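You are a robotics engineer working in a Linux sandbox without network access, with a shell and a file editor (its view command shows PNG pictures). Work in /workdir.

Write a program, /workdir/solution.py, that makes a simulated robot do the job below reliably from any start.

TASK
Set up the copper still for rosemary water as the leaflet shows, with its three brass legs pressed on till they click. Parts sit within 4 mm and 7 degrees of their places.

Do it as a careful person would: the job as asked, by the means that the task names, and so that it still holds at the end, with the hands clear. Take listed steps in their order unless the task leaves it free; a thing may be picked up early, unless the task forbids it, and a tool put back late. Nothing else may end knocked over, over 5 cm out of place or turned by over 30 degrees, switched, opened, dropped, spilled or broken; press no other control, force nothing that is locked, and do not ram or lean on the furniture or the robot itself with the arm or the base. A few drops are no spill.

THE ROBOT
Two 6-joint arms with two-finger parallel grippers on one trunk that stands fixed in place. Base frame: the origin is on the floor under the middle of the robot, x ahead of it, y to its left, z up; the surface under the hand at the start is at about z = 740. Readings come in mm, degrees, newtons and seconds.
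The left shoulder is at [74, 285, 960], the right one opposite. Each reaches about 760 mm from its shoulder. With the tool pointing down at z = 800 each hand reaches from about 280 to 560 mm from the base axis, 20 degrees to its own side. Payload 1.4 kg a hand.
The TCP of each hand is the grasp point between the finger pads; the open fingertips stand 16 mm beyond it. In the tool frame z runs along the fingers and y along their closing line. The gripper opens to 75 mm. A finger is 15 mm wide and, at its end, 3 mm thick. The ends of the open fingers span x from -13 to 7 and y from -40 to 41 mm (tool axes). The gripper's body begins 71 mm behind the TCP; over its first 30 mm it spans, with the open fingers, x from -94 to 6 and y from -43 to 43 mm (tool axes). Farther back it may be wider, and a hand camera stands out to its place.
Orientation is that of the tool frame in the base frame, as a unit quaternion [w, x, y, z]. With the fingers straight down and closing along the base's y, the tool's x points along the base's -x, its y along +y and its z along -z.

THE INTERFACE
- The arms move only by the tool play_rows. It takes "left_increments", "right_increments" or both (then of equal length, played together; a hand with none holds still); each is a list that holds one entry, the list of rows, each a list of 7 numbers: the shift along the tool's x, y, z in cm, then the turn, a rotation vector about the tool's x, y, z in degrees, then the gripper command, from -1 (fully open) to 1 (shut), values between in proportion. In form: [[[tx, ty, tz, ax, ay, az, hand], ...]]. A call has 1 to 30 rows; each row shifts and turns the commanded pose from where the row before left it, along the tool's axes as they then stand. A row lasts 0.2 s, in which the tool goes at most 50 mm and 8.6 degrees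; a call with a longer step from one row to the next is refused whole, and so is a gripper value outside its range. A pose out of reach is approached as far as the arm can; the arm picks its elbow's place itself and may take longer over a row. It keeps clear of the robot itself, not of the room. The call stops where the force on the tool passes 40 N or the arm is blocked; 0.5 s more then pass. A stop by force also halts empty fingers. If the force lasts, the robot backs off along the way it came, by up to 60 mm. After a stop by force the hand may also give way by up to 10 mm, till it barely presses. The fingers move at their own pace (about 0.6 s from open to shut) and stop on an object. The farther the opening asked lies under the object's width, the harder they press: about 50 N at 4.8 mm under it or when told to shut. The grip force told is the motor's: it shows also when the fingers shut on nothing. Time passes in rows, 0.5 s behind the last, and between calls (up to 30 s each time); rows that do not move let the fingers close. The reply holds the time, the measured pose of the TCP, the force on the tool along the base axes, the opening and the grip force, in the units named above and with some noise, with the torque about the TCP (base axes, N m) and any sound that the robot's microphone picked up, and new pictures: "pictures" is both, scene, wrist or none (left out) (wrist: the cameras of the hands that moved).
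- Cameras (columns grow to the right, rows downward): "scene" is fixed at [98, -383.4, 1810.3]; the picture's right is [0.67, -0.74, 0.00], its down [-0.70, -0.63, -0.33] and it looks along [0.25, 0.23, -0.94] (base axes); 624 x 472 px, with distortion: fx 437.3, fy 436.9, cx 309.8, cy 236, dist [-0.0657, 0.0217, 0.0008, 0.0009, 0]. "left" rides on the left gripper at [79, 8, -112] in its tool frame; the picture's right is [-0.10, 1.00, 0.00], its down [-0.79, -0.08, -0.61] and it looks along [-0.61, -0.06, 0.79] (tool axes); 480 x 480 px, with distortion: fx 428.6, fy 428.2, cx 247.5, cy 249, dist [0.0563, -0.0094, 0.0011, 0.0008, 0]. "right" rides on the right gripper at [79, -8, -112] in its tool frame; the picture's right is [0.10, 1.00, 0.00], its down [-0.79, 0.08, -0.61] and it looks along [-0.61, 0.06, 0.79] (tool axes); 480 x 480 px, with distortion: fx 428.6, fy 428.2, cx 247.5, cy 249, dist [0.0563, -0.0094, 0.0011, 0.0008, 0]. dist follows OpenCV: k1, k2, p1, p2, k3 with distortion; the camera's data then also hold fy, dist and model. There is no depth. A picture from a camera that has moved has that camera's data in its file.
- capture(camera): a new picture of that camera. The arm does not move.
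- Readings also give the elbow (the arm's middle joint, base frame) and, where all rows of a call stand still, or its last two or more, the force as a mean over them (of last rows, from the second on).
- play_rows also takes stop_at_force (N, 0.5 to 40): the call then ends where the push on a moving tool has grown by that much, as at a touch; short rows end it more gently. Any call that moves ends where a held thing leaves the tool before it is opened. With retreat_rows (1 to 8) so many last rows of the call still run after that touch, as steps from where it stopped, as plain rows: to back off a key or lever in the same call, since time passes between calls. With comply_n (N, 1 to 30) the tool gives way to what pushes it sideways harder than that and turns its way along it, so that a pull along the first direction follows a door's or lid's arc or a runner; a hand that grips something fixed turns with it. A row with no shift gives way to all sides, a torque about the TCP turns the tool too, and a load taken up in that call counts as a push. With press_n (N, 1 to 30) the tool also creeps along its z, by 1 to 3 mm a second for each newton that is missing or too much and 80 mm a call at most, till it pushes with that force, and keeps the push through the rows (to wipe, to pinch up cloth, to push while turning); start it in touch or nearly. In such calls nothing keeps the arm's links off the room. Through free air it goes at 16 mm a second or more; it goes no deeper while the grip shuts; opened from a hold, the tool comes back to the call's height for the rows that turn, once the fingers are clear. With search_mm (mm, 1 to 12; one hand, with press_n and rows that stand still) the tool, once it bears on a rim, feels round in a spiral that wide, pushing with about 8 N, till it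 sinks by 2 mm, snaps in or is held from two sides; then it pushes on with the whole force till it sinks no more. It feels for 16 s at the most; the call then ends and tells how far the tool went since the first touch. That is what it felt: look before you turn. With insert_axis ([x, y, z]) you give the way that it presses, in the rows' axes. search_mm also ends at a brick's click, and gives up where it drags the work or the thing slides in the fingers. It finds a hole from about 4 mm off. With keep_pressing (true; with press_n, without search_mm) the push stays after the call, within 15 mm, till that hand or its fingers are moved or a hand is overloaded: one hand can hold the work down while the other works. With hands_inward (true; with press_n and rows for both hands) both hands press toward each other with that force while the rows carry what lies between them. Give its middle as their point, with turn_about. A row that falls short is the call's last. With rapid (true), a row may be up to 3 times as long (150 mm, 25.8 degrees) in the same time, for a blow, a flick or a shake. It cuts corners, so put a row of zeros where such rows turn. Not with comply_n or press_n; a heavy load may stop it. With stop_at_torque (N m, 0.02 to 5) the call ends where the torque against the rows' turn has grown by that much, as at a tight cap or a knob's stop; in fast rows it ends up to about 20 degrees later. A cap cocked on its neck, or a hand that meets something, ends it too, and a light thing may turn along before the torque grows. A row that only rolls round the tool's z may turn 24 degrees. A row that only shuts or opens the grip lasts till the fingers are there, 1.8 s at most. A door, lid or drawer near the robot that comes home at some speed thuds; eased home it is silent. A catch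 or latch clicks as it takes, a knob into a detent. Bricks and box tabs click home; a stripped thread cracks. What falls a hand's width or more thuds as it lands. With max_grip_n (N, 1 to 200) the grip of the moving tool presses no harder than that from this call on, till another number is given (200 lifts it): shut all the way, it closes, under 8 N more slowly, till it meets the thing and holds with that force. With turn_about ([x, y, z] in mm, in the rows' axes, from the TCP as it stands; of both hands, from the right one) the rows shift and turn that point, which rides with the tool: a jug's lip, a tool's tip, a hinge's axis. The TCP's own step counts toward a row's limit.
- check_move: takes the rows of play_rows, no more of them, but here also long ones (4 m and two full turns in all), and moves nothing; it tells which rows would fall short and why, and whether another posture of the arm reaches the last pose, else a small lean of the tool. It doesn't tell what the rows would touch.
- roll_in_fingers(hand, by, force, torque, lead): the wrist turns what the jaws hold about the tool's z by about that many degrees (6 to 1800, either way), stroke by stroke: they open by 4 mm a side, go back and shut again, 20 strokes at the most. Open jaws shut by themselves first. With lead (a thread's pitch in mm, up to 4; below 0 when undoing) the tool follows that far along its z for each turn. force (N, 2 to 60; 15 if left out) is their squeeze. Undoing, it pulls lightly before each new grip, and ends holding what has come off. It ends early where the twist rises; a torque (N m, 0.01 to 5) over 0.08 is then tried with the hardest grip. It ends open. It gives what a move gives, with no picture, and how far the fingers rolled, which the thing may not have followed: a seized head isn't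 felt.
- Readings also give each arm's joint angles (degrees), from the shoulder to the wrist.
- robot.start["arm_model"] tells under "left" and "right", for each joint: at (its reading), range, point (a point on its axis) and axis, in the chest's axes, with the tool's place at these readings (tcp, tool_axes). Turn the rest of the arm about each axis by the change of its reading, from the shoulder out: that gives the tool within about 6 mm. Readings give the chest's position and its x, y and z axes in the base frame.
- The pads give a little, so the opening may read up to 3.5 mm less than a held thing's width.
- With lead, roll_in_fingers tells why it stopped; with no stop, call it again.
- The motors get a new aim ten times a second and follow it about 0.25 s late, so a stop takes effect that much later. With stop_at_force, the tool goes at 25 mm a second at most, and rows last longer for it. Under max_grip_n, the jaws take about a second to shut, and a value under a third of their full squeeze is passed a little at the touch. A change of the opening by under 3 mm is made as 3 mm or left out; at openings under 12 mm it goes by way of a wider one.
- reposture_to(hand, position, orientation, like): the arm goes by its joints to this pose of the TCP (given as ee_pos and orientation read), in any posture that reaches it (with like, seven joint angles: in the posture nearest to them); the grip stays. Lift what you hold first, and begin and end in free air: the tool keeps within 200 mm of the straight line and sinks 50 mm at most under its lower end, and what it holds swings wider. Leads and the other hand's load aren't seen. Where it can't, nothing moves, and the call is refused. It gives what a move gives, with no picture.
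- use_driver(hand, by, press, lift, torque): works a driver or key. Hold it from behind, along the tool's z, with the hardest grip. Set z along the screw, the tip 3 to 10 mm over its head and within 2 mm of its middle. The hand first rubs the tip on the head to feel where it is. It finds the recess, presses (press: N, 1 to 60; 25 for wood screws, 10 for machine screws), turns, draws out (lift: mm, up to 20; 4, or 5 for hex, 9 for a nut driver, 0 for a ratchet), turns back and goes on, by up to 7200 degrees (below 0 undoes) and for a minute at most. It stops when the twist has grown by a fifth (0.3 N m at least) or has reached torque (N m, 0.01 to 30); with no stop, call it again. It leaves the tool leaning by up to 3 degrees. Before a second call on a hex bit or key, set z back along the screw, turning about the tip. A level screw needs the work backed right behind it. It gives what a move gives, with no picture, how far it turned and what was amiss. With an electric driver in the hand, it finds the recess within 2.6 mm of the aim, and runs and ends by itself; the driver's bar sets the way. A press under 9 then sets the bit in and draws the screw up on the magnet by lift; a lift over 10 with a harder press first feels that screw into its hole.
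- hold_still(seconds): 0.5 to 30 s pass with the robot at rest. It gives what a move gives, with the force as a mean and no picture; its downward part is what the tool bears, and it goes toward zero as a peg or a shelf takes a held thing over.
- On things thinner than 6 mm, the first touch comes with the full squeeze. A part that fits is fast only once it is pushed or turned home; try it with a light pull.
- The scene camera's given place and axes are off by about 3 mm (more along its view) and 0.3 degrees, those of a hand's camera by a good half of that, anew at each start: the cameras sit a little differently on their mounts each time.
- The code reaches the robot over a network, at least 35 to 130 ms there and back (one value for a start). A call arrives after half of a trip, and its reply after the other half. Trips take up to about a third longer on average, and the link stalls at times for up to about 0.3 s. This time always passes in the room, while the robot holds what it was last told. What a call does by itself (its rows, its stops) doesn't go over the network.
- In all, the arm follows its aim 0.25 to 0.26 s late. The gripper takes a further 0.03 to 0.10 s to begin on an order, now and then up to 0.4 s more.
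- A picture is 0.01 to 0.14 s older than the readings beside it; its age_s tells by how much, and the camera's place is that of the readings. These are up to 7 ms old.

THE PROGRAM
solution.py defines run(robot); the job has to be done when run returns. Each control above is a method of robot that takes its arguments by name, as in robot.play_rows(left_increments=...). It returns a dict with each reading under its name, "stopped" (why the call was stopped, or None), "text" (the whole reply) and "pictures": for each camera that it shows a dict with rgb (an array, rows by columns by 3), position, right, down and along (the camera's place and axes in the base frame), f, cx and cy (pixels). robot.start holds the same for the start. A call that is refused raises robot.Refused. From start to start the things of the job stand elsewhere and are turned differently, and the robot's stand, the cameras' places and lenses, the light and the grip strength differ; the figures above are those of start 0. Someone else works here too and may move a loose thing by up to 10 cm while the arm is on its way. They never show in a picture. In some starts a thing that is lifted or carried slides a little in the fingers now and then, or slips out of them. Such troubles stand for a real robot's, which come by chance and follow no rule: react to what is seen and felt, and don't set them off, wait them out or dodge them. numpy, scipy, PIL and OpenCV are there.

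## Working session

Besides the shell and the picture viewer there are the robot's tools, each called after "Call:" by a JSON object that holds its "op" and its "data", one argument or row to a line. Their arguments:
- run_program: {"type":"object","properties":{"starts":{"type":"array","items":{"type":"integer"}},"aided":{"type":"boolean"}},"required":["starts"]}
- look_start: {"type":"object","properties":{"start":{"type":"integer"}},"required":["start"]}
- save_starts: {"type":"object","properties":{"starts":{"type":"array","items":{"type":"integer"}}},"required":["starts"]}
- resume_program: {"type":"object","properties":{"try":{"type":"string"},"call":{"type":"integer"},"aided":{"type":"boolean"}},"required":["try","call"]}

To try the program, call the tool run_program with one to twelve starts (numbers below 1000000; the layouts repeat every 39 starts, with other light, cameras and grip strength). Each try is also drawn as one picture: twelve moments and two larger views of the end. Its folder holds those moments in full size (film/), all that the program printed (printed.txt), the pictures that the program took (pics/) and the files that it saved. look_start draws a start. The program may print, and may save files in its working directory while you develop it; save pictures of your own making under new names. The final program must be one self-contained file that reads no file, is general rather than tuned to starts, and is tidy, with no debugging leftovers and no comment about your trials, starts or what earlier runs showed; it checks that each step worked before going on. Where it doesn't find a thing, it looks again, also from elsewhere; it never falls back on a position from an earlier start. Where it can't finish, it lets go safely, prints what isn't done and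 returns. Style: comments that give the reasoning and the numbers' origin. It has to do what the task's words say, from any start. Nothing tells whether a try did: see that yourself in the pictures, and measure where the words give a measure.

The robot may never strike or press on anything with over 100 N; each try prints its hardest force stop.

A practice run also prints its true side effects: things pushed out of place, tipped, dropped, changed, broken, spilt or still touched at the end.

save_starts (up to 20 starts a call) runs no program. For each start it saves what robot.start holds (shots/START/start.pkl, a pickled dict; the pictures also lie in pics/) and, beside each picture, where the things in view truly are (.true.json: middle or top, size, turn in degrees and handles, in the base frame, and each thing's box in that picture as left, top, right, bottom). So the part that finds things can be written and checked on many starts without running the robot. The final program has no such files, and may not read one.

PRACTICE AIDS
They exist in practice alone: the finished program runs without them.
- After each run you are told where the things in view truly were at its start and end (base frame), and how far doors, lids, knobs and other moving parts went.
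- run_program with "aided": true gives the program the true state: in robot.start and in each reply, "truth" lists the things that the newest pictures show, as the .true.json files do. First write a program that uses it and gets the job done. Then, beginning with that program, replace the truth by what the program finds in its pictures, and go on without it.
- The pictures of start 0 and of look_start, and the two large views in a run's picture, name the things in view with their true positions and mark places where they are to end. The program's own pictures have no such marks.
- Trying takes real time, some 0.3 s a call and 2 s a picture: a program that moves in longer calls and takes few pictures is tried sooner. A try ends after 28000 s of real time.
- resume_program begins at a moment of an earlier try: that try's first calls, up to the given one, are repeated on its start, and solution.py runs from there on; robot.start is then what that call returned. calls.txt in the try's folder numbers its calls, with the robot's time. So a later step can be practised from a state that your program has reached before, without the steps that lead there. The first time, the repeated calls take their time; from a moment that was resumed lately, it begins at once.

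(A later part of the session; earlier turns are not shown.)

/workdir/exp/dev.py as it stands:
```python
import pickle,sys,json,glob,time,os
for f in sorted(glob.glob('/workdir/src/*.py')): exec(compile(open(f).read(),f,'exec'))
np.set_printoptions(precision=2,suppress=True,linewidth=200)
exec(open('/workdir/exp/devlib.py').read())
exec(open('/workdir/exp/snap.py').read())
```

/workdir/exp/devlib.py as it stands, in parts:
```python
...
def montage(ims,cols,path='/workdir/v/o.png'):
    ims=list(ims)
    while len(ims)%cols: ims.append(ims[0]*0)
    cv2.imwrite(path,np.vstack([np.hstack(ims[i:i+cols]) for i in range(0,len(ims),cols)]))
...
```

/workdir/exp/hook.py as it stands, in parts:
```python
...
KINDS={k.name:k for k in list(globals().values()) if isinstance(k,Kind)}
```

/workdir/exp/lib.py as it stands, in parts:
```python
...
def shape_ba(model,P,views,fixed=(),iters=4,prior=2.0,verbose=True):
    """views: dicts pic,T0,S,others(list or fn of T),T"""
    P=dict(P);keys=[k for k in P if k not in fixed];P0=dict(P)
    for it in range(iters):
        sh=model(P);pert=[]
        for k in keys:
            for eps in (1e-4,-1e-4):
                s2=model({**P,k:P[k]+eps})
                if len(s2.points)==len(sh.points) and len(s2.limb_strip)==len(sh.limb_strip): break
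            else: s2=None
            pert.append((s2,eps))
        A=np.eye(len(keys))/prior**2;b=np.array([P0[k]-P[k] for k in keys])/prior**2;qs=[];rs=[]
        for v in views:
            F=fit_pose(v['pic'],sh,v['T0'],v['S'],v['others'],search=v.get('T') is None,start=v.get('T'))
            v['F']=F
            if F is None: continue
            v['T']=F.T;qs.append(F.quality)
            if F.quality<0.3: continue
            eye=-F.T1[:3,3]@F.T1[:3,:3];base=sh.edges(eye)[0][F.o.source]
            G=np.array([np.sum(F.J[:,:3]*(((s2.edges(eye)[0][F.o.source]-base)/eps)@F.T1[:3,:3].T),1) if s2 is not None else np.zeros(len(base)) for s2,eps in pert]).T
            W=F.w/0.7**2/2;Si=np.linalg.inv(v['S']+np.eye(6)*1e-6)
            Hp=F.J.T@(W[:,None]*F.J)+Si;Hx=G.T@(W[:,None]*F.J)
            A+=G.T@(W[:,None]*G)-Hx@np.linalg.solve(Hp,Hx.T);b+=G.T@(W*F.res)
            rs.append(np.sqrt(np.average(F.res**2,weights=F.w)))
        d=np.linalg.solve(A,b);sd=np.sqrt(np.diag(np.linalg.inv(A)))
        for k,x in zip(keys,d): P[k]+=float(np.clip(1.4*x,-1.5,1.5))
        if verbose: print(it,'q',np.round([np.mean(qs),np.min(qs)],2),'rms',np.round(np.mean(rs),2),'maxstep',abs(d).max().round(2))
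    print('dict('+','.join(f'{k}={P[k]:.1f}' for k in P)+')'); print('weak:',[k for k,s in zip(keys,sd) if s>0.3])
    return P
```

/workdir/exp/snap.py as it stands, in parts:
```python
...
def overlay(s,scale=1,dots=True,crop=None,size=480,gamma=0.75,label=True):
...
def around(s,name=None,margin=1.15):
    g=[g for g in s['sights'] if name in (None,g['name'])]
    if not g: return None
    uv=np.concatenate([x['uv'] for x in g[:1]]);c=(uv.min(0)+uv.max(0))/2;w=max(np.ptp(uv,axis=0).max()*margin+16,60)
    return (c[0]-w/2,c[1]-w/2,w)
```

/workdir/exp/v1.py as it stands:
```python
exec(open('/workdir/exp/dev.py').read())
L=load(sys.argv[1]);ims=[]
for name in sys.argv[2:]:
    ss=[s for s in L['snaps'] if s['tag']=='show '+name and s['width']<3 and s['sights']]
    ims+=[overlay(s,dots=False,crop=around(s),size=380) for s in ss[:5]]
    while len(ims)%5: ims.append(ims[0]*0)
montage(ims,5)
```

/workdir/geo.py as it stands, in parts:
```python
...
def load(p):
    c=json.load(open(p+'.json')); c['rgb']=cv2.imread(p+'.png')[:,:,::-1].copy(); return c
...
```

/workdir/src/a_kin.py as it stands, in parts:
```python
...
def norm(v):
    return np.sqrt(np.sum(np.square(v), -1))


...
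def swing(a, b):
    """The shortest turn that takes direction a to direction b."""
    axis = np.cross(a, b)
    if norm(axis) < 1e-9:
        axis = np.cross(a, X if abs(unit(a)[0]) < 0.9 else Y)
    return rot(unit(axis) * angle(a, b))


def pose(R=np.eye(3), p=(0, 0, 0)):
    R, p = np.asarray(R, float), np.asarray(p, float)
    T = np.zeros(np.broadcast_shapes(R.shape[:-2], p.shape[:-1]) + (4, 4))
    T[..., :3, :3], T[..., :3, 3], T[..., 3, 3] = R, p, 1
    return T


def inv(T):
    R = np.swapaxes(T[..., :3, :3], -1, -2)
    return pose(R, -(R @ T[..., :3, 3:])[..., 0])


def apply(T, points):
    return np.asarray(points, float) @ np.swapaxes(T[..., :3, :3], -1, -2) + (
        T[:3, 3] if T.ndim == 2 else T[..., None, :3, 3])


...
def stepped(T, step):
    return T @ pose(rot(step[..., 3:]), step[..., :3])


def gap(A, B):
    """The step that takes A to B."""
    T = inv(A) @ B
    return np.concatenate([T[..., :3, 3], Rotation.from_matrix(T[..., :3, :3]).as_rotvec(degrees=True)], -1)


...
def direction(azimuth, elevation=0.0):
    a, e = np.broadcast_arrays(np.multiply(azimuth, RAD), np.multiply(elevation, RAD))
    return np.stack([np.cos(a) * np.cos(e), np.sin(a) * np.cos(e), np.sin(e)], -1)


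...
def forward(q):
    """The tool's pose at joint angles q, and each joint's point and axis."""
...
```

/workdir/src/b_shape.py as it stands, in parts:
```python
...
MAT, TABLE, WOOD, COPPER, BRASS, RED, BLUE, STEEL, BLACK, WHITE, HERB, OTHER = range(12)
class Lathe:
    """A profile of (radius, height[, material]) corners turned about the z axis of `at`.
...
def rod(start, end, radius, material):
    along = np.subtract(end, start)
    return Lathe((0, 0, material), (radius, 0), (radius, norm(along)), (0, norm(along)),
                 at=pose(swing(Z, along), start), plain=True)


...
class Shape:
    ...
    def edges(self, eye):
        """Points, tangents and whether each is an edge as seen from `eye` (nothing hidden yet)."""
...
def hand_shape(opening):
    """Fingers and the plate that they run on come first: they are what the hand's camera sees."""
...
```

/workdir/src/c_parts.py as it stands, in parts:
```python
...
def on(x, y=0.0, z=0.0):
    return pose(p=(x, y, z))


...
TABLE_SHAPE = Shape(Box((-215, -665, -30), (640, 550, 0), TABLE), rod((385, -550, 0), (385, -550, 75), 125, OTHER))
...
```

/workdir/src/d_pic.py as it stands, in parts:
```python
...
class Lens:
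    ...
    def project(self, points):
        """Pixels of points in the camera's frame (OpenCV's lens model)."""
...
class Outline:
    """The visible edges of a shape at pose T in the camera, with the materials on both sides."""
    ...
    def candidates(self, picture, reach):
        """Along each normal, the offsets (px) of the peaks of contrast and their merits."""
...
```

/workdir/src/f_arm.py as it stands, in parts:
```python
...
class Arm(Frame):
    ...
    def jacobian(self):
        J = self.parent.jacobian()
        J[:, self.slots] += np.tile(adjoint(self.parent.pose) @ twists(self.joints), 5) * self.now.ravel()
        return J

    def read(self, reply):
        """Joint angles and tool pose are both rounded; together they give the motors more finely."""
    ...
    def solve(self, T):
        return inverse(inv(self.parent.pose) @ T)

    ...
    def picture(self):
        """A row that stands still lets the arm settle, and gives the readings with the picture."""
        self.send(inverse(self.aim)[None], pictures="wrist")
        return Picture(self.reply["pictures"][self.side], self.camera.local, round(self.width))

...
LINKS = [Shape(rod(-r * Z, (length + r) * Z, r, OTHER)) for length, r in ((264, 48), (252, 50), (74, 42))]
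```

View /workdir/v/o.png

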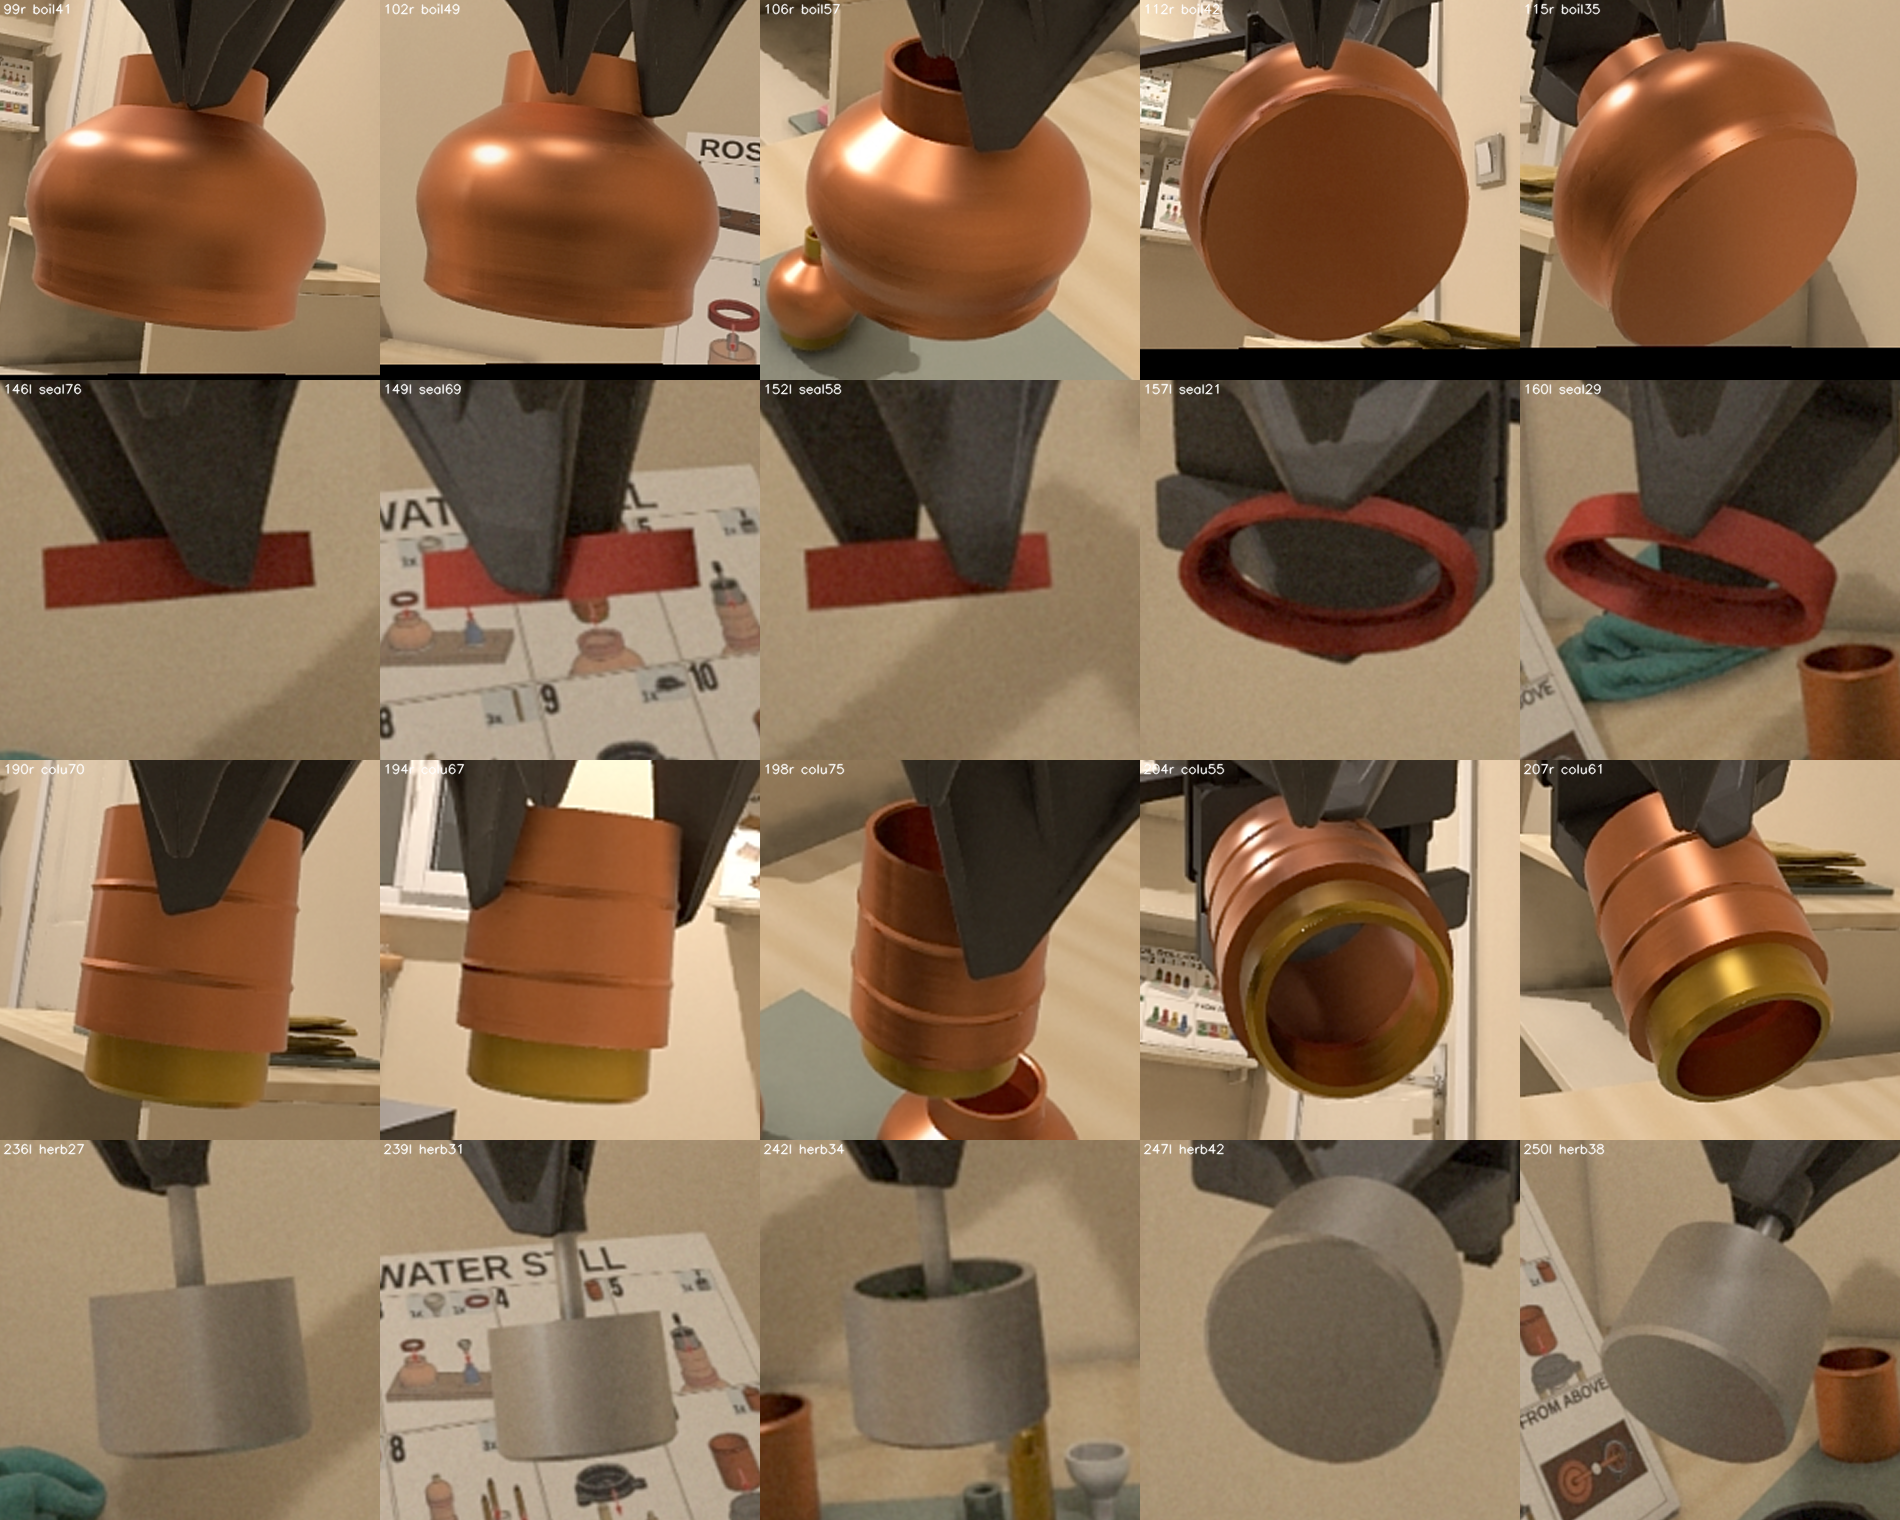

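```bash
cd /workdir && python exp/v1.py 012_start22 dome bottle "drip cone" cradle && cp v/o.png v/a.png && python exp/v1.py 012_start22 cooler coil pipe leg thermometer
```

```text
(no output)
```

View /workdir/v/a.png

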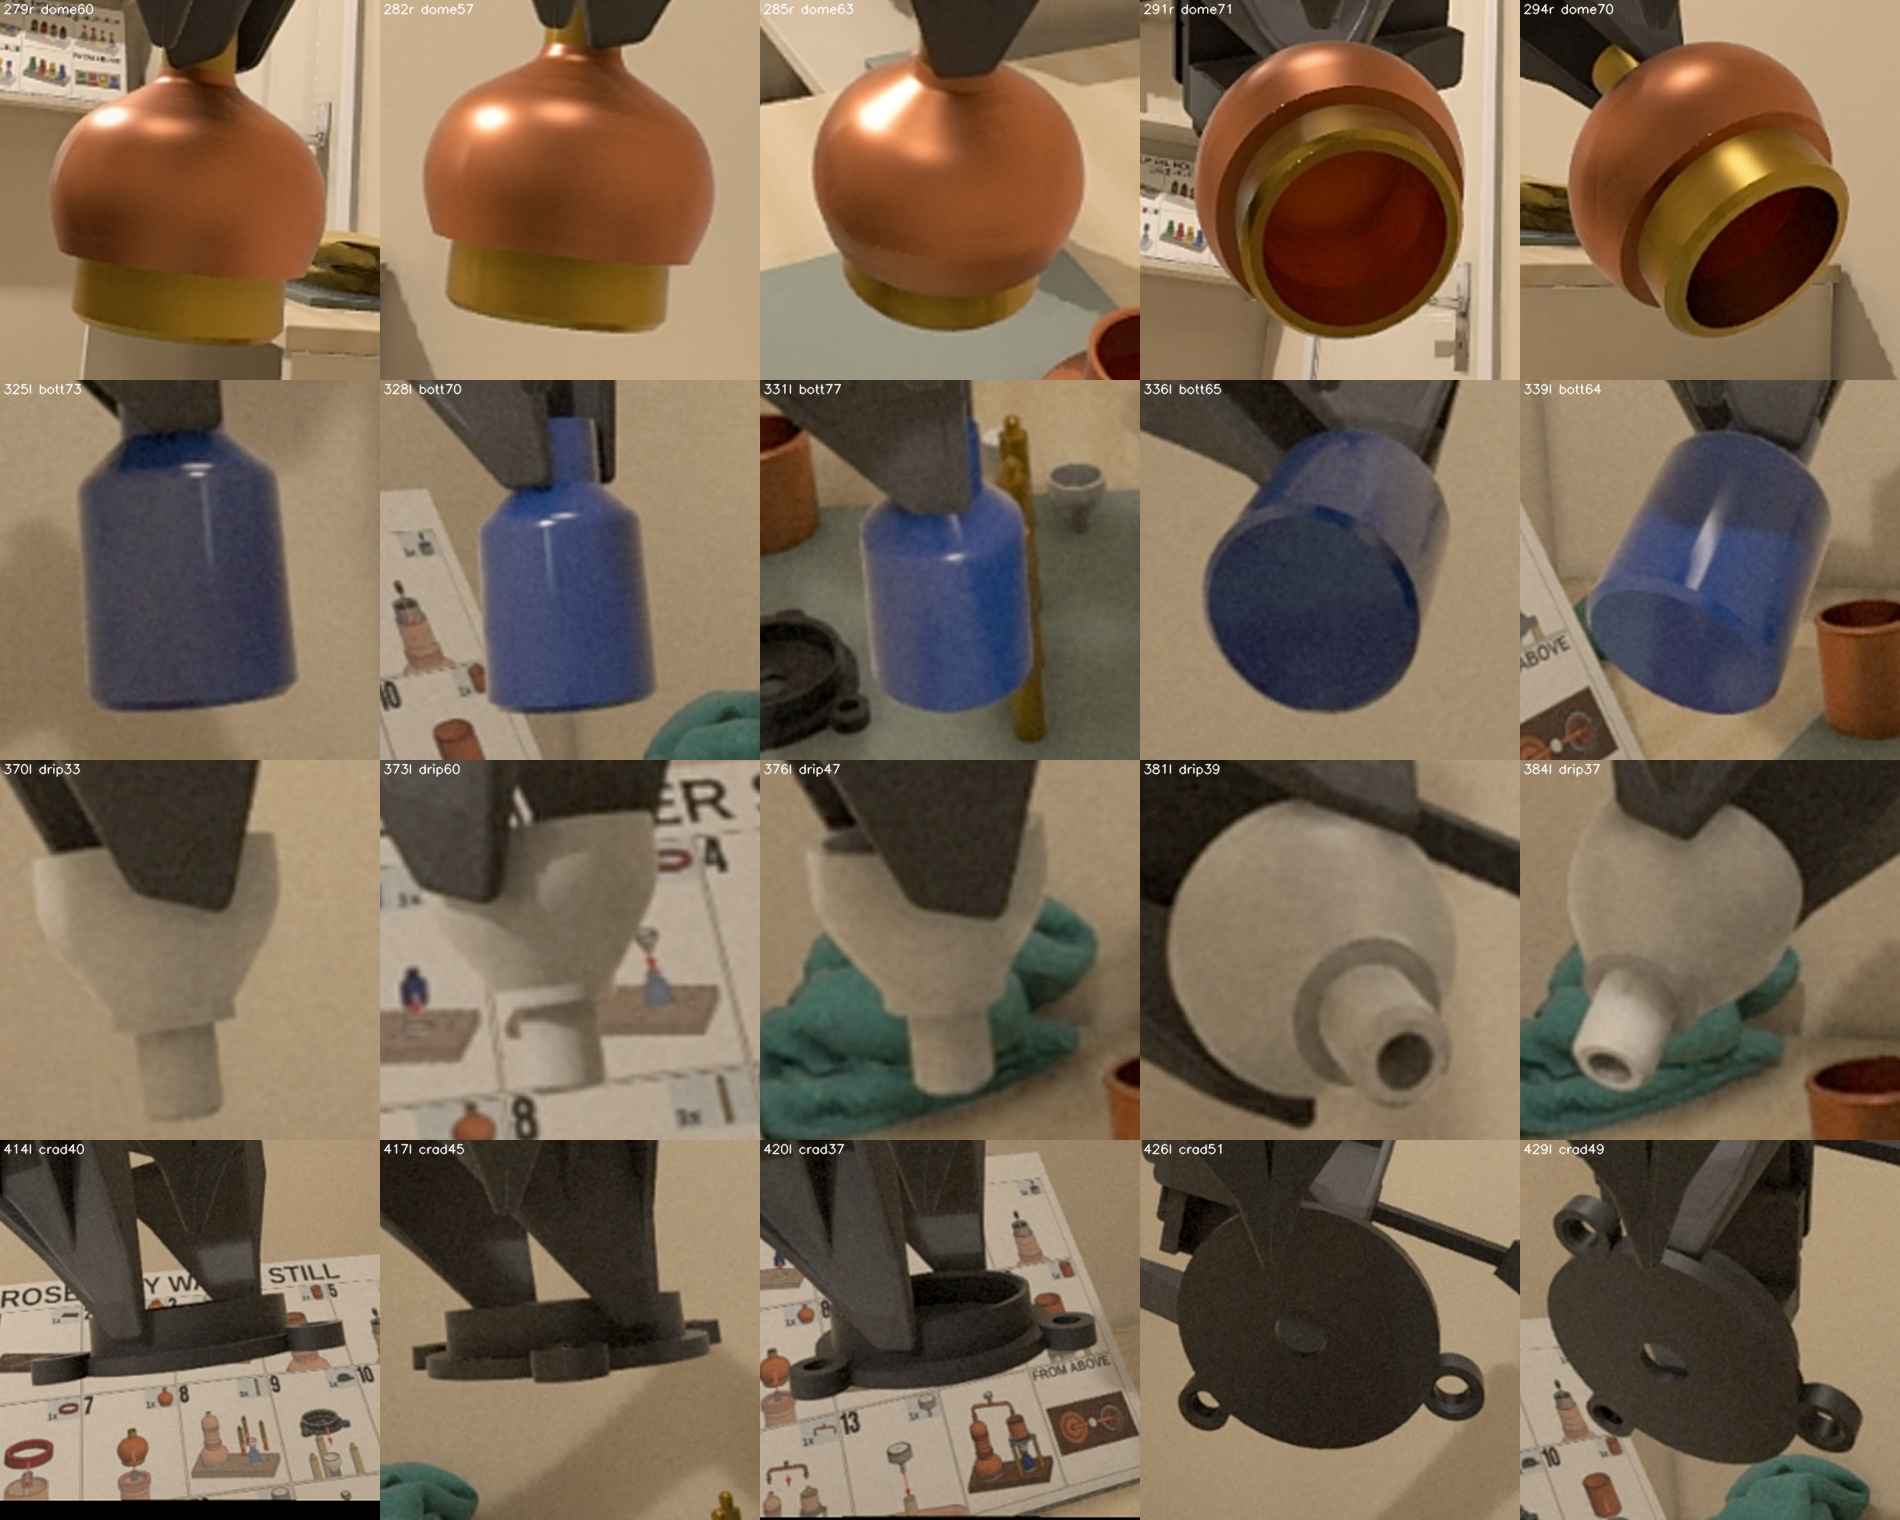

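View /workdir/v/o.png

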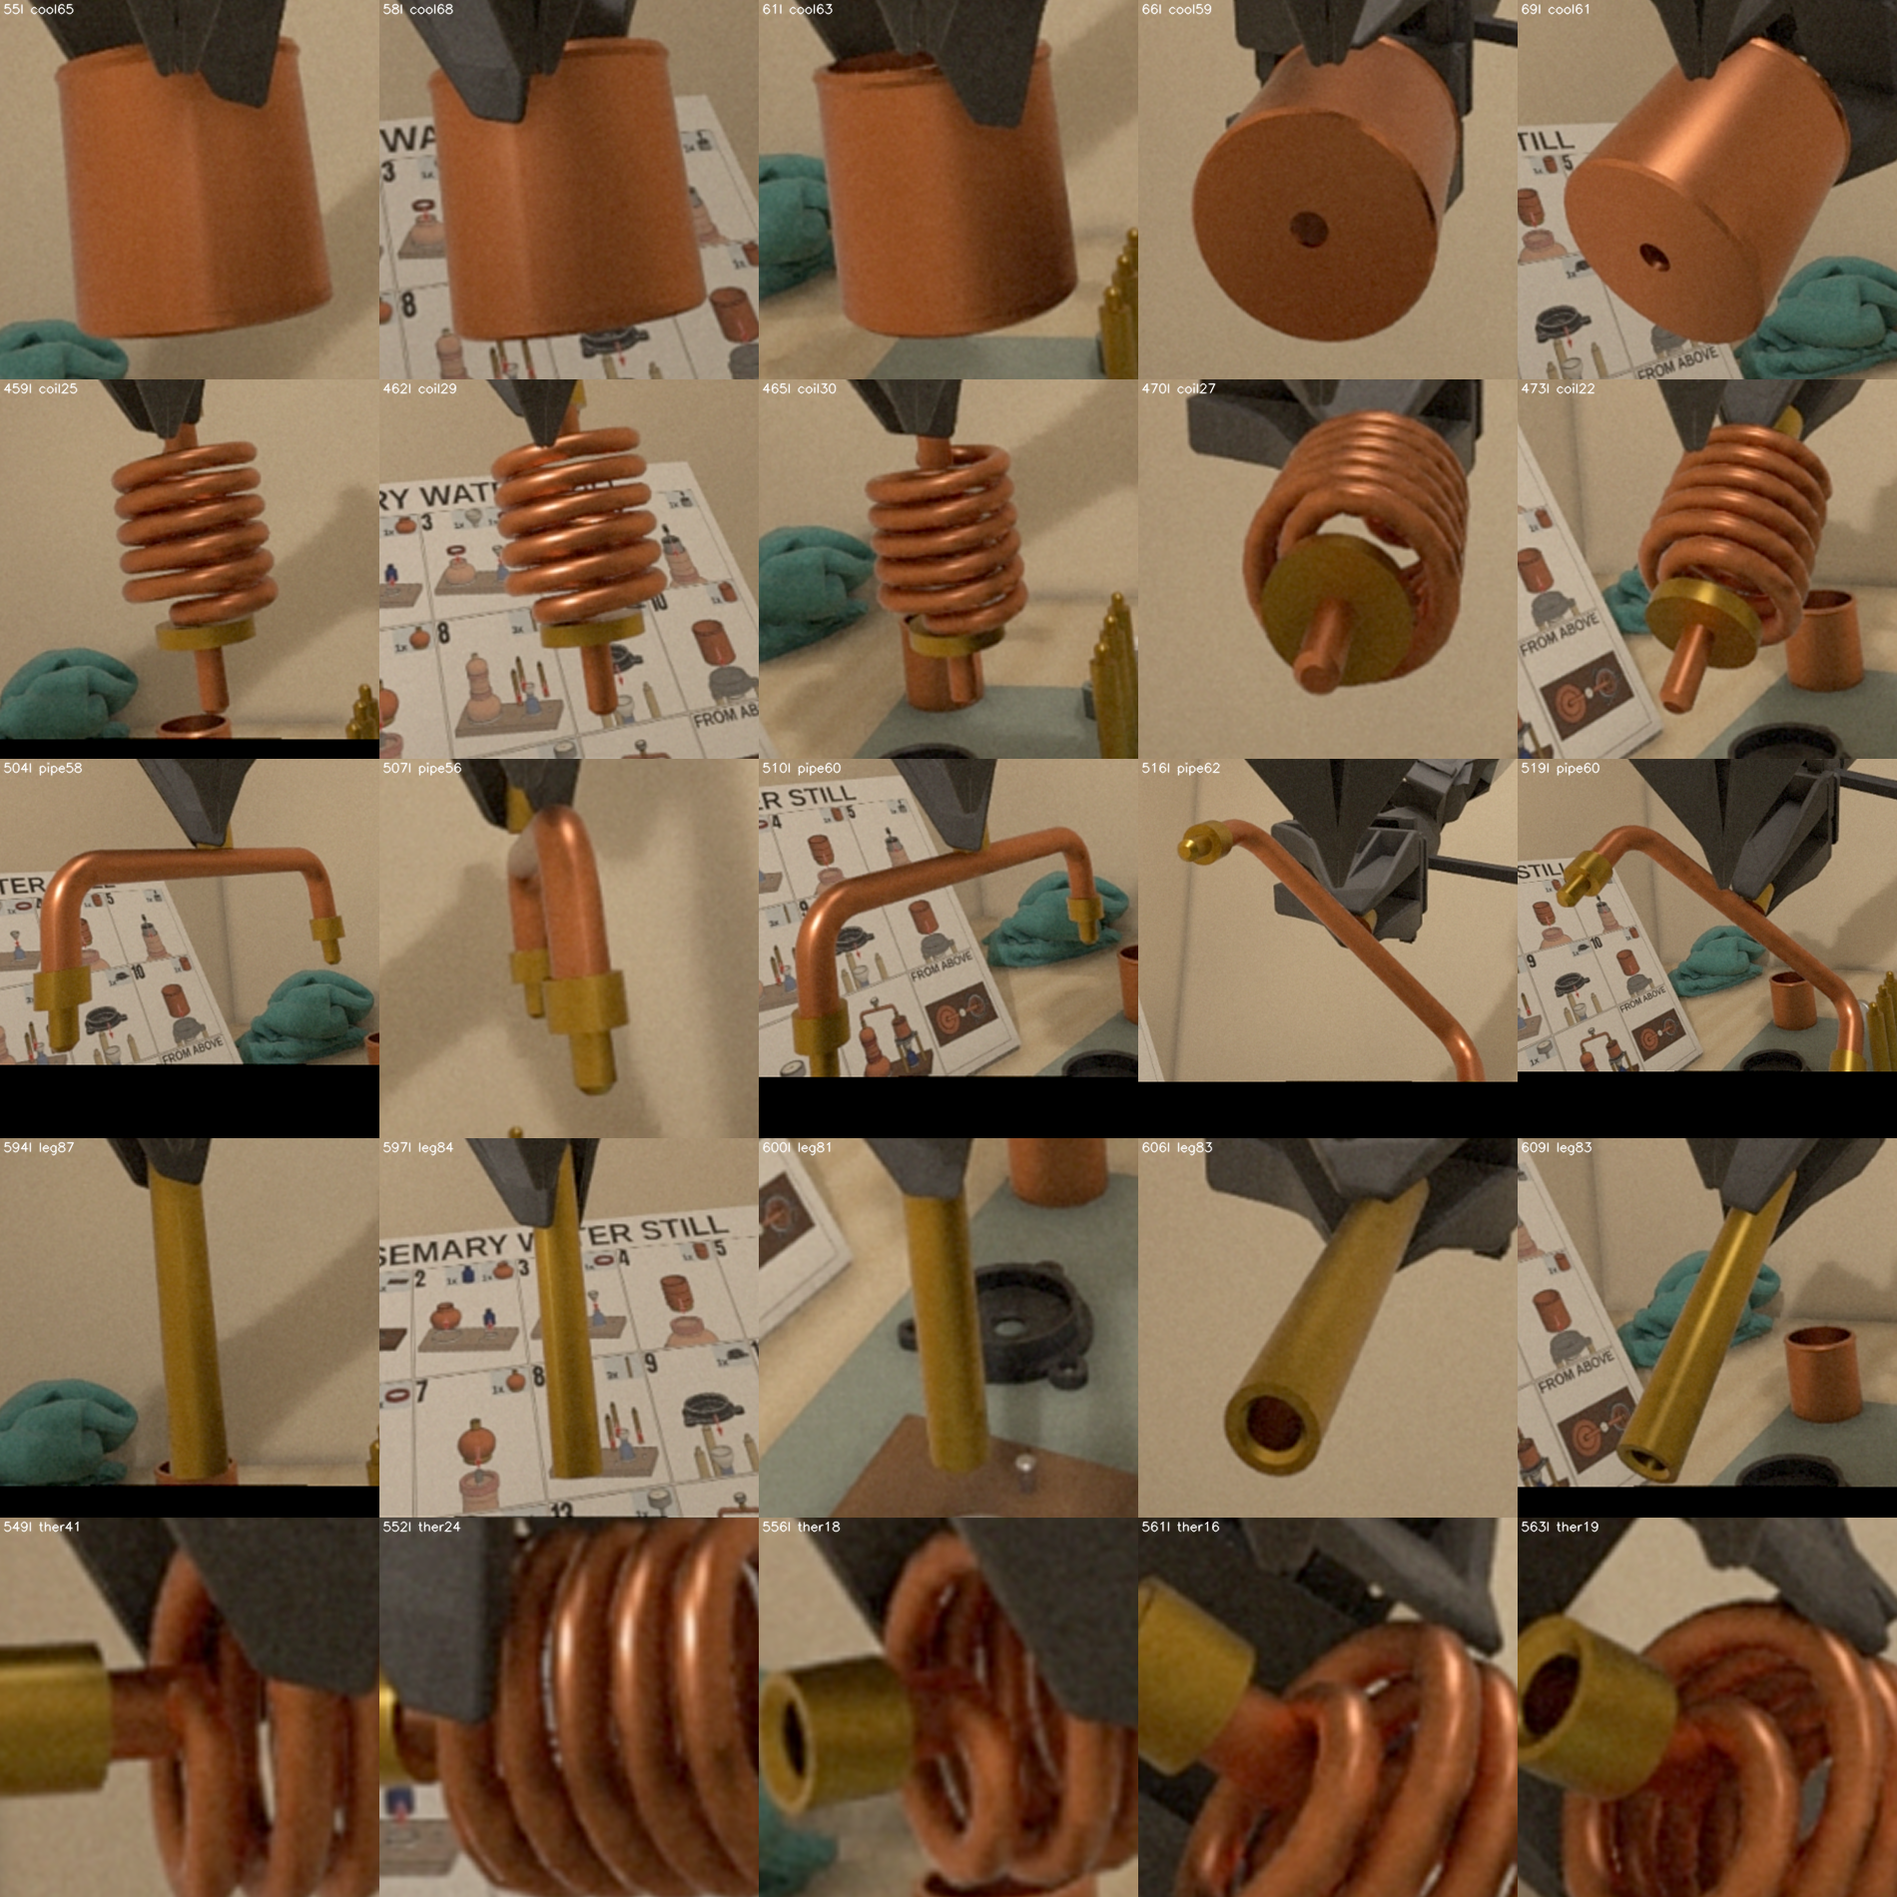

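```bash
cd /workdir && cat > exp/ba.py <<'EOF'
exec(open('/workdir/exp/dev.py').read())
def body_of(a):
    T,w,q,par=a;points=apply(par,forward(q)[1])
    return [(hand_shape(round(w)),T)]+[(LINKS[j-1],pose(swing(Z,points[j+1]-points[j]),points[j])) for j in (1,2,3)]
def others_of(s,skip):
    K=inv(s['cam']);sc=[(KINDS[n].shape,T) for i,(n,T) in enumerate(s['things']) if i!=skip]
    sc+=[(TABLE_SHAPE,T) for n,T in s['things'] if n=='board']+body_of(s['arms'][s['side']=='left'])
    return [(sh,K@T) for sh,T in sc]
def views_of(runs,name,keep=lambda s:True):
    V=[]
    for r in runs:
        for s in load(r)['snaps']:
            for g in s['sights']:
                if g['name']==name and keep(s): V.append(dict(s=s,pic=picture(s),T0=g['pose'],T=g['pose'],others=others_of(s,g['i']),i=g['i']))
    return V
def fit(model,P,V,fixed=(),widths=(4,3,2.5,2,1.5,1.2,1,.9,.8,.8,.7,.7),prior=1.5,sd=(2.5,2.5,2.5,2.5,2.5,.1)):
    P=dict(P);keys=[k for k in P if k not in fixed];P0=dict(P);Si=np.diag(np.r_[sd,0.3]**-2.)
    for width in widths:
        sh=model(**P);pert=[]
        for k in keys:
            for eps in (1e-4,-1e-4):
                s2=model(**{**P,k:P[k]+eps})
                if len(s2.points)==len(sh.points) and len(s2.limb_strip)==len(sh.limb_strip): break
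            else: s2=None
            pert.append((s2,eps))
        D=[]
        for v in V:
            o=Outline(v['pic'],sh,v['T'],v['others'],1200);v['o']=o
            if len(o)<14: continue
            off,mer=o.candidates(v['pic'],max(3.5,2.5*width));J=np.c_[o.jacobian(v['pic'],v['T']),-np.diff(1.0*o.own,axis=0).T]
            eye=-v['T'][:3,3]@v['T'][:3,:3];base=sh.edges(eye)[0][o.source]
            G=np.array([np.sum(J[:,:3]*((s2.edges(eye)[0][o.source]-base)/eps),1) if s2 is not None else np.zeros(len(base)) for s2,eps in pert]).T
            D.append(dict(v=v,o=o,off=off,mer=mer,J=J,G=G,x=np.zeros(7),x0=np.r_[gap(v['T0'],v['T']),0]))
        d=np.zeros(len(keys))
        for inner in range(5):
            A=np.eye(len(keys))/prior**2;b=np.array([P0[k]-P[k] for k in keys])/prior**2
            for e in D:
                share=e['mer']*np.exp(-.5*((e['off']-(e['J']@e['x']+e['G']@d)[:,None])/width)**2);share/=share.sum(1,keepdims=True)+.1
                w=e['o'].weight/width**2/2;W=w*share.sum(1);y=w*np.sum(share*e['off'],1);J,G=e['J'],e['G']
                e['Hp']=J.T@(W[:,None]*J)+Si;e['Hx']=G.T@(W[:,None]*J);e['bp']=J.T@y-Si@e['x0']
                A+=G.T@(W[:,None]*G)-e['Hx']@np.linalg.solve(e['Hp'],e['Hx'].T);b+=G.T@y-e['Hx']@np.linalg.solve(e['Hp'],e['bp'])
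                e['v']['found']=share.sum(1);e['v']['q']=np.average(share.sum(1),weights=e['o'].weight)
            d=np.linalg.solve(A,b)
            for e in D: e['x']=np.linalg.solve(e['Hp'],e['bp']-e['Hx'].T@d)
        for e in D: e['v']['T']=stepped(e['v']['T'],e['x'][:6]);e['v']['fat']=e['x'][6]
        for k,x in zip(keys,d): P[k]+=float(np.clip(x,-1.5,1.5))
    sdv=np.sqrt(np.diag(np.linalg.inv(A)))
    print('dict('+','.join(f'{k}={P[k]:.1f}' for k in P)+')','weak:',[k for k,s in zip(keys,sdv) if s>0.25],'q',np.round(np.percentile([e['v']['q'] for e in D],[0,25,50,100]),2),'fat %.2f'%np.mean([e['v']['fat'] for e in D]),'range bias %.2f'%np.mean([norm(e['v']['T'][:3,3])-norm(e['v']['T0'][:3,3]) for e in D]))
    return P
def tiles(V,idx,size=380):
    out=[]
    for i in idx:
        v=V[i];s=dict(v['s'])
        if 'found' not in v or len(v['found'])!=len(v['o']): continue
        s['sights']=[dict(name='q',q=v['q'],uv=v['pic'].project(apply(v['T'],v['o'].local)),found=v['found'])];out.append(overlay(s,crop=around(s),size=size))
    return out
EOF
cat > exp/models.py <<'EOF'
M={}
def boiler(r0,c0,z1,r2,r3,r4,r5,r6,r7,r8,r9,zn,rn,h,ri):
    return Shape(Lathe((0,0,COPPER),(r0-1,0),(r0,1),(r0,z1),(r2,12),(r3,17),(r4,22),(r5,28),(r6,34),(r7,40),(r8,46),(r9,52),(rn,zn),(rn,h),(ri,h),(ri,zn-1),(44,28),(38,3),(0,3)))
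M['boiler']=boiler,dict(r0=40.5,c0=1,z1=8,r2=42.5,r3=45.5,r4=47.5,r5=48,r6=46.5,r7=43.5,r8=38,r9=31,zn=57,rn=25,h=70,ri=22.3),('h','c0')
def column(rc,zc,r,h,ri,za,zb,rr,rl):
    return Shape(Lathe((rl,0,BRASS),(rc-1.2,0),(rc,1.2),(rc,zc,COPPER),(r,zc),(r,za-1.2),(rr,za),(r,za+1.2),(r,zb-1.2),(rr,zb),(r,zb+1.2),(r,h),(ri,h),(ri,zc,BRASS),(rl,zc),(rl,0)))
M['column']=column,dict(rc=21.3,zc=12,r=24.6,h=62,ri=22,za=23,zb=44,rr=25.3,rl=18),('h',)
def basket(r,zc,ri,rs,zk,rk,h,zh):
    return Shape(Lathe((0,0,STEEL),(r-1.2,0),(r,1.2),(r,zc),(ri,zc),(ri,zh,HERB),(rs,zh,STEEL),(rs,zk,BLACK),(rk,zk),(rk,h),(0,h)))
M['herb basket']=basket,dict(r=20.5,zc=29,ri=18.5,rs=2.7,zk=50,rk=5.5,h=64,zh=22),('h','zh')
def dome(rc,zc,r1,r2,r3,r4,r5,r6,r7,zs,rs,h,ro,ri,rl):
    return Shape(Lathe((0,44,COPPER),(rl,zc,BRASS),(rl,0),(rc-1.2,0),(rc,1.2),(rc,zc,COPPER),(r1,zc),(r2,17),(r3,23),(r4,29),(r5,35),(r6,40),(r7,45),(rs,zs,BRASS),(rs,h),(ro,h),(ri,h-2,COPPER),(ri,52),(0,52)))
M['dome']=dome,dict(rc=21.3,zc=12,r1=25.5,r2=27.5,r3=29,r4=28.3,r5=25.5,r6=21,r7=13.5,zs=49,rs=7.8,h=62,ro=6.3,ri=4.4,rl=18),('h',)
def bottle(r,z1,r2,z2,zn,rn,h,ro,ri):
    return Shape(Lathe((0,0,BLUE),(r-1.2,0),(r,1.2),(r,z1),(r2,z2),(rn,zn),(rn,h),(ro,h),(ri,h-1.5),(ri,42),(0,42)))
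M['bottle']=bottle,dict(r=17,z1=35,r2=15,z2=38,zn=43,rn=8.5,h=54,ro=6.8,ri=5.5),('h','z2')
def cone(rs,zs,r1,z1,r2,z2,r,h,ri):
    return Shape(Lathe((0,0,WHITE),(rs-1,0),(rs,1),(rs,zs),(r1,zs),(r1,z1),(r2,z2),(r,27),(r,h),(ri,h),(ri,27),(2.5,14),(0,14)))
M['drip cone']=cone,dict(rs=4.7,zs=11,r1=7.5,z1=13,r2=13.3,z2=22,r=15.2,h=33,ri=13.2),('h','z2')
def cradle(rh,rp,zp,r,ri,ro,h,rl,hl,zl,at):
    return Shape(Lathe((rh,0,BLACK),(rp,0),(rp,zp),(r,zp),(r,h),(ro,h),(ri,h-1.5),(ri,zp),(rh,zp),(rh,0)),*[Lathe((hl,0,BLACK),(rl,0),(rl,zl),(hl,zl),(hl,0),at=pose(p=at*direction(a))) for a in (0,120,240)])
M['cradle']=cradle,dict(rh=7.5,rp=38,zp=5,r=34,ri=30.3,ro=31.7,h=17,rl=8.3,hl=4.3,zl=6.5,at=46),('at',)
def cooler(rh,r,rb,h,rt,ri):
    return Shape(Lathe((rh,0,COPPER),(r-1.2,0),(r,1.2),(r,h-4),(rb,h-2),(rt,h),(ri,h),(ri,3),(rh,3),(rh,0)))
M['cooler']=cooler,dict(rh=4.5,r=29,rb=30,h=60,rt=29,ri=26.7),('h',)
def coil(rp,zd,rd,ze,r,za,zb,rt,zs,rs,h,ro,ri):
    return Shape(Lathe((0,0,COPPER),(rp-1,0),(rp,1),(rp,zd,BRASS),(rd,zd),(rd,ze),(0,ze)),Lathe((14,za,COPPER),(r-2,za),(r,za+4),(r,zb-4),(r-2,zb),(14,zb),(14,za),plain=True),
      Lathe((rt,66,COPPER),(rt,zs,BRASS),(rs,zs),(rs,h),(ro,h),(ri,h-2,COPPER),(ri,83),(0,83)))
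M['coil']=coil,dict(rp=3.5,zd=18,rd=14,ze=23,r=21,za=26,zb=72,rt=4,zs=79,rs=7.8,h=93,ro=6.3,ri=4.4),('h',)
def pipe(a,zt,rt,rb,rp,z1,rc,z2,rs,h,ro,ri):
    bend=[(a-rb+rb*np.cos(t),0,zt-rb+rb*np.sin(t)) for t in np.radians([0,30,60,90])]
    line=[(a,0,z2)]+bend;line+=[(-x,0,z) for x,y,z in line[::-1]]
    return Shape(*[rod(p,q,rt,COPPER) for p,q in zip(line,line[1:])],Lathe((rs,zt+2,BRASS),(rs,h),(ro,h),(ri,h-1.5,COPPER),(ri,57),(0,57)),
      *[Lathe((0,0,BRASS),(rp-1.3,0),(rp,1.5),(rp,z1),(rc,z1),(rc,z2),(0,z2),at=on(x)) for x in (-a,a)])
M['pipe']=pipe,dict(a=67,zt=50,rt=5.5,rb=14,rp=3.7,z1=10,rc=7.5,z2=20,rs=7,h=68,ro=4.8,ri=3.3),()
def leg(r,ro,ri,zs,rp,h,rq):
    return Shape(Lathe((0,13,BRASS),(ri,13),(ri,1.5),(ro,0),(r,0),(r,zs),(rp,zs),(rp,h-2),(rq,h),(0,h)))
M['leg']=leg,dict(r=6.8,ro=5.4,ri=4,zs=93,rp=3.5,h=101,rq=2.2),('h',)
def seal(r,h,ri):
    return Shape(Lathe((25.6,0,RED),(r,0),(r,h),(ri,h),(ri,8),(25.6,8),(25.6,0)))
M['seal']=seal,dict(r=29,h=11,ri=22.2),()
EOF
cat > exp/f1.py <<'EOF'
exec(open('/workdir/exp/ba.py').read());exec(open('/workdir/exp/models.py').read())
ims=[]
for name in sys.argv[1:]:
    model,P,fixed=M[name]
    V=views_of(['012_start22','012_start15'],name,lambda s:name!='seal' or s['tag']=='pick seal' and s['width']>50 or s['tag']=='pick seal' and s['width']<3)
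    if name=='coil': V=V[:-1]
    print(name,len(V),end=' ');fit(model,P,V,fixed,sd=(2.5,2.5,2.5,3,3,3 if name in('pipe','cradle') else .1))
    t=tiles(V,[0,2,8,10,12][:len(V)] if len(V)>12 else range(5),380);ims+=t+[t[0]*0]*(5-len(t))
montage(ims,5,'/workdir/v/%s.png'%sys.argv[1][:3])
EOF
python exp/f1.py boiler column "herb basket" dome  > /tmp/a.txt 2>&1 & python exp/f1.py bottle "drip cone" cradle cooler; python exp/f1.py coil pipe leg seal; wait; cat /tmp/a.txt
```

```text
bottle 30 dict(r=16.7,z1=33.6,r2=12.3,z2=38.0,zn=41.4,rn=9.0,h=54.0,ro=6.0,ri=5.9) weak: [] q [0.46 0.66 0.72 0.82] fat 0.03 range bias -1.68
drip cone 30 dict(rs=5.2,zs=10.9,r1=7.9,z1=11.6,r2=14.3,z2=22.0,r=15.9,h=33.0,ri=16.0) weak: [] q [0.52 0.65 0.69 0.82] fat 0.05 range bias -0.14
cradle 30 dict(rh=8.2,rp=40.4,zp=4.9,r=34.5,ri=30.7,ro=29.4,h=16.9,rl=9.0,hl=4.8,zl=7.0,at=46.0) weak: [] q [0.5  0.74 0.76 0.85] fat 0.01 range bias 0.52
cooler 21 dict(rh=4.6,r=29.7,rb=30.8,h=60.0,rt=29.8,ri=26.7) weak: [] q [0.64 0.74 0.75 0.83] fat -0.03 range bias 1.23
coil 14 dict(rp=4.1,zd=18.1,rd=14.1,ze=23.3,r=21.8,za=25.5,zb=67.9,rt=4.9,zs=79.7,rs=8.0,h=93.0,ro=6.3,ri=4.5) weak: [] q [0.46 0.59 0.62 0.71] fat -0.11 range bias 0.25
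pipe 15 dict(a=67.2,zt=47.0,rt=5.3,rb=13.0,rp=3.8,z1=10.8,rc=7.4,z2=19.8,rs=7.0,h=68.2,ro=4.6,ri=3.2) weak: [] q [0.73 0.76 0.78 0.83] fat 0.02 range bias 0.01
leg 15 dict(r=6.9,ro=6.9,ri=4.4,zs=92.1,rp=4.0,h=101.0,rq=2.2) weak: [] q [0.77 0.82 0.84 0.88] fat -0.05 range bias -1.09
seal 10 dict(r=28.4,h=10.7,ri=21.2) weak: [] q [0.7  0.74 0.74 0.79] fat -0.36 range bias -5.57
boiler 30 dict(r0=39.9,c0=1.0,z1=7.2,r2=41.8,r3=44.6,r4=46.2,r5=46.5,r6=45.1,r7=42.3,r8=36.3,r9=27.5,zn=54.0,rn=25.1,h=70.0,ri=23.0) weak: ['z1'] q [0.64 0.68 0.71 0.83] fat 0.01 range bias -2.28
column 30 dict(rc=21.2,zc=11.8,r=25.0,h=62.0,ri=22.9,za=25.4,zb=43.5,rr=25.8,rl=17.4) weak: [] q [0.67 0.72 0.73 0.81] fat -0.07 range bias -1.28
herb basket 30 dict(r=20.8,zc=28.5,ri=18.2,rs=3.0,zk=48.8,rk=6.0,h=64.0,zh=22.0) weak: [] q [0.56 0.68 0.72 0.86] fat -0.02 range bias 1.48
dome 30 dict(rc=21.2,zc=11.9,r1=25.1,r2=27.1,r3=28.7,r4=28.1,r5=25.7,r6=21.2,r7=10.7,zs=50.0,rs=8.0,h=62.0,ro=6.3,ri=4.6,rl=17.5) weak: [] q [0.65 0.68 0.7  0.82] fat -0.00 range bias -1.77
```

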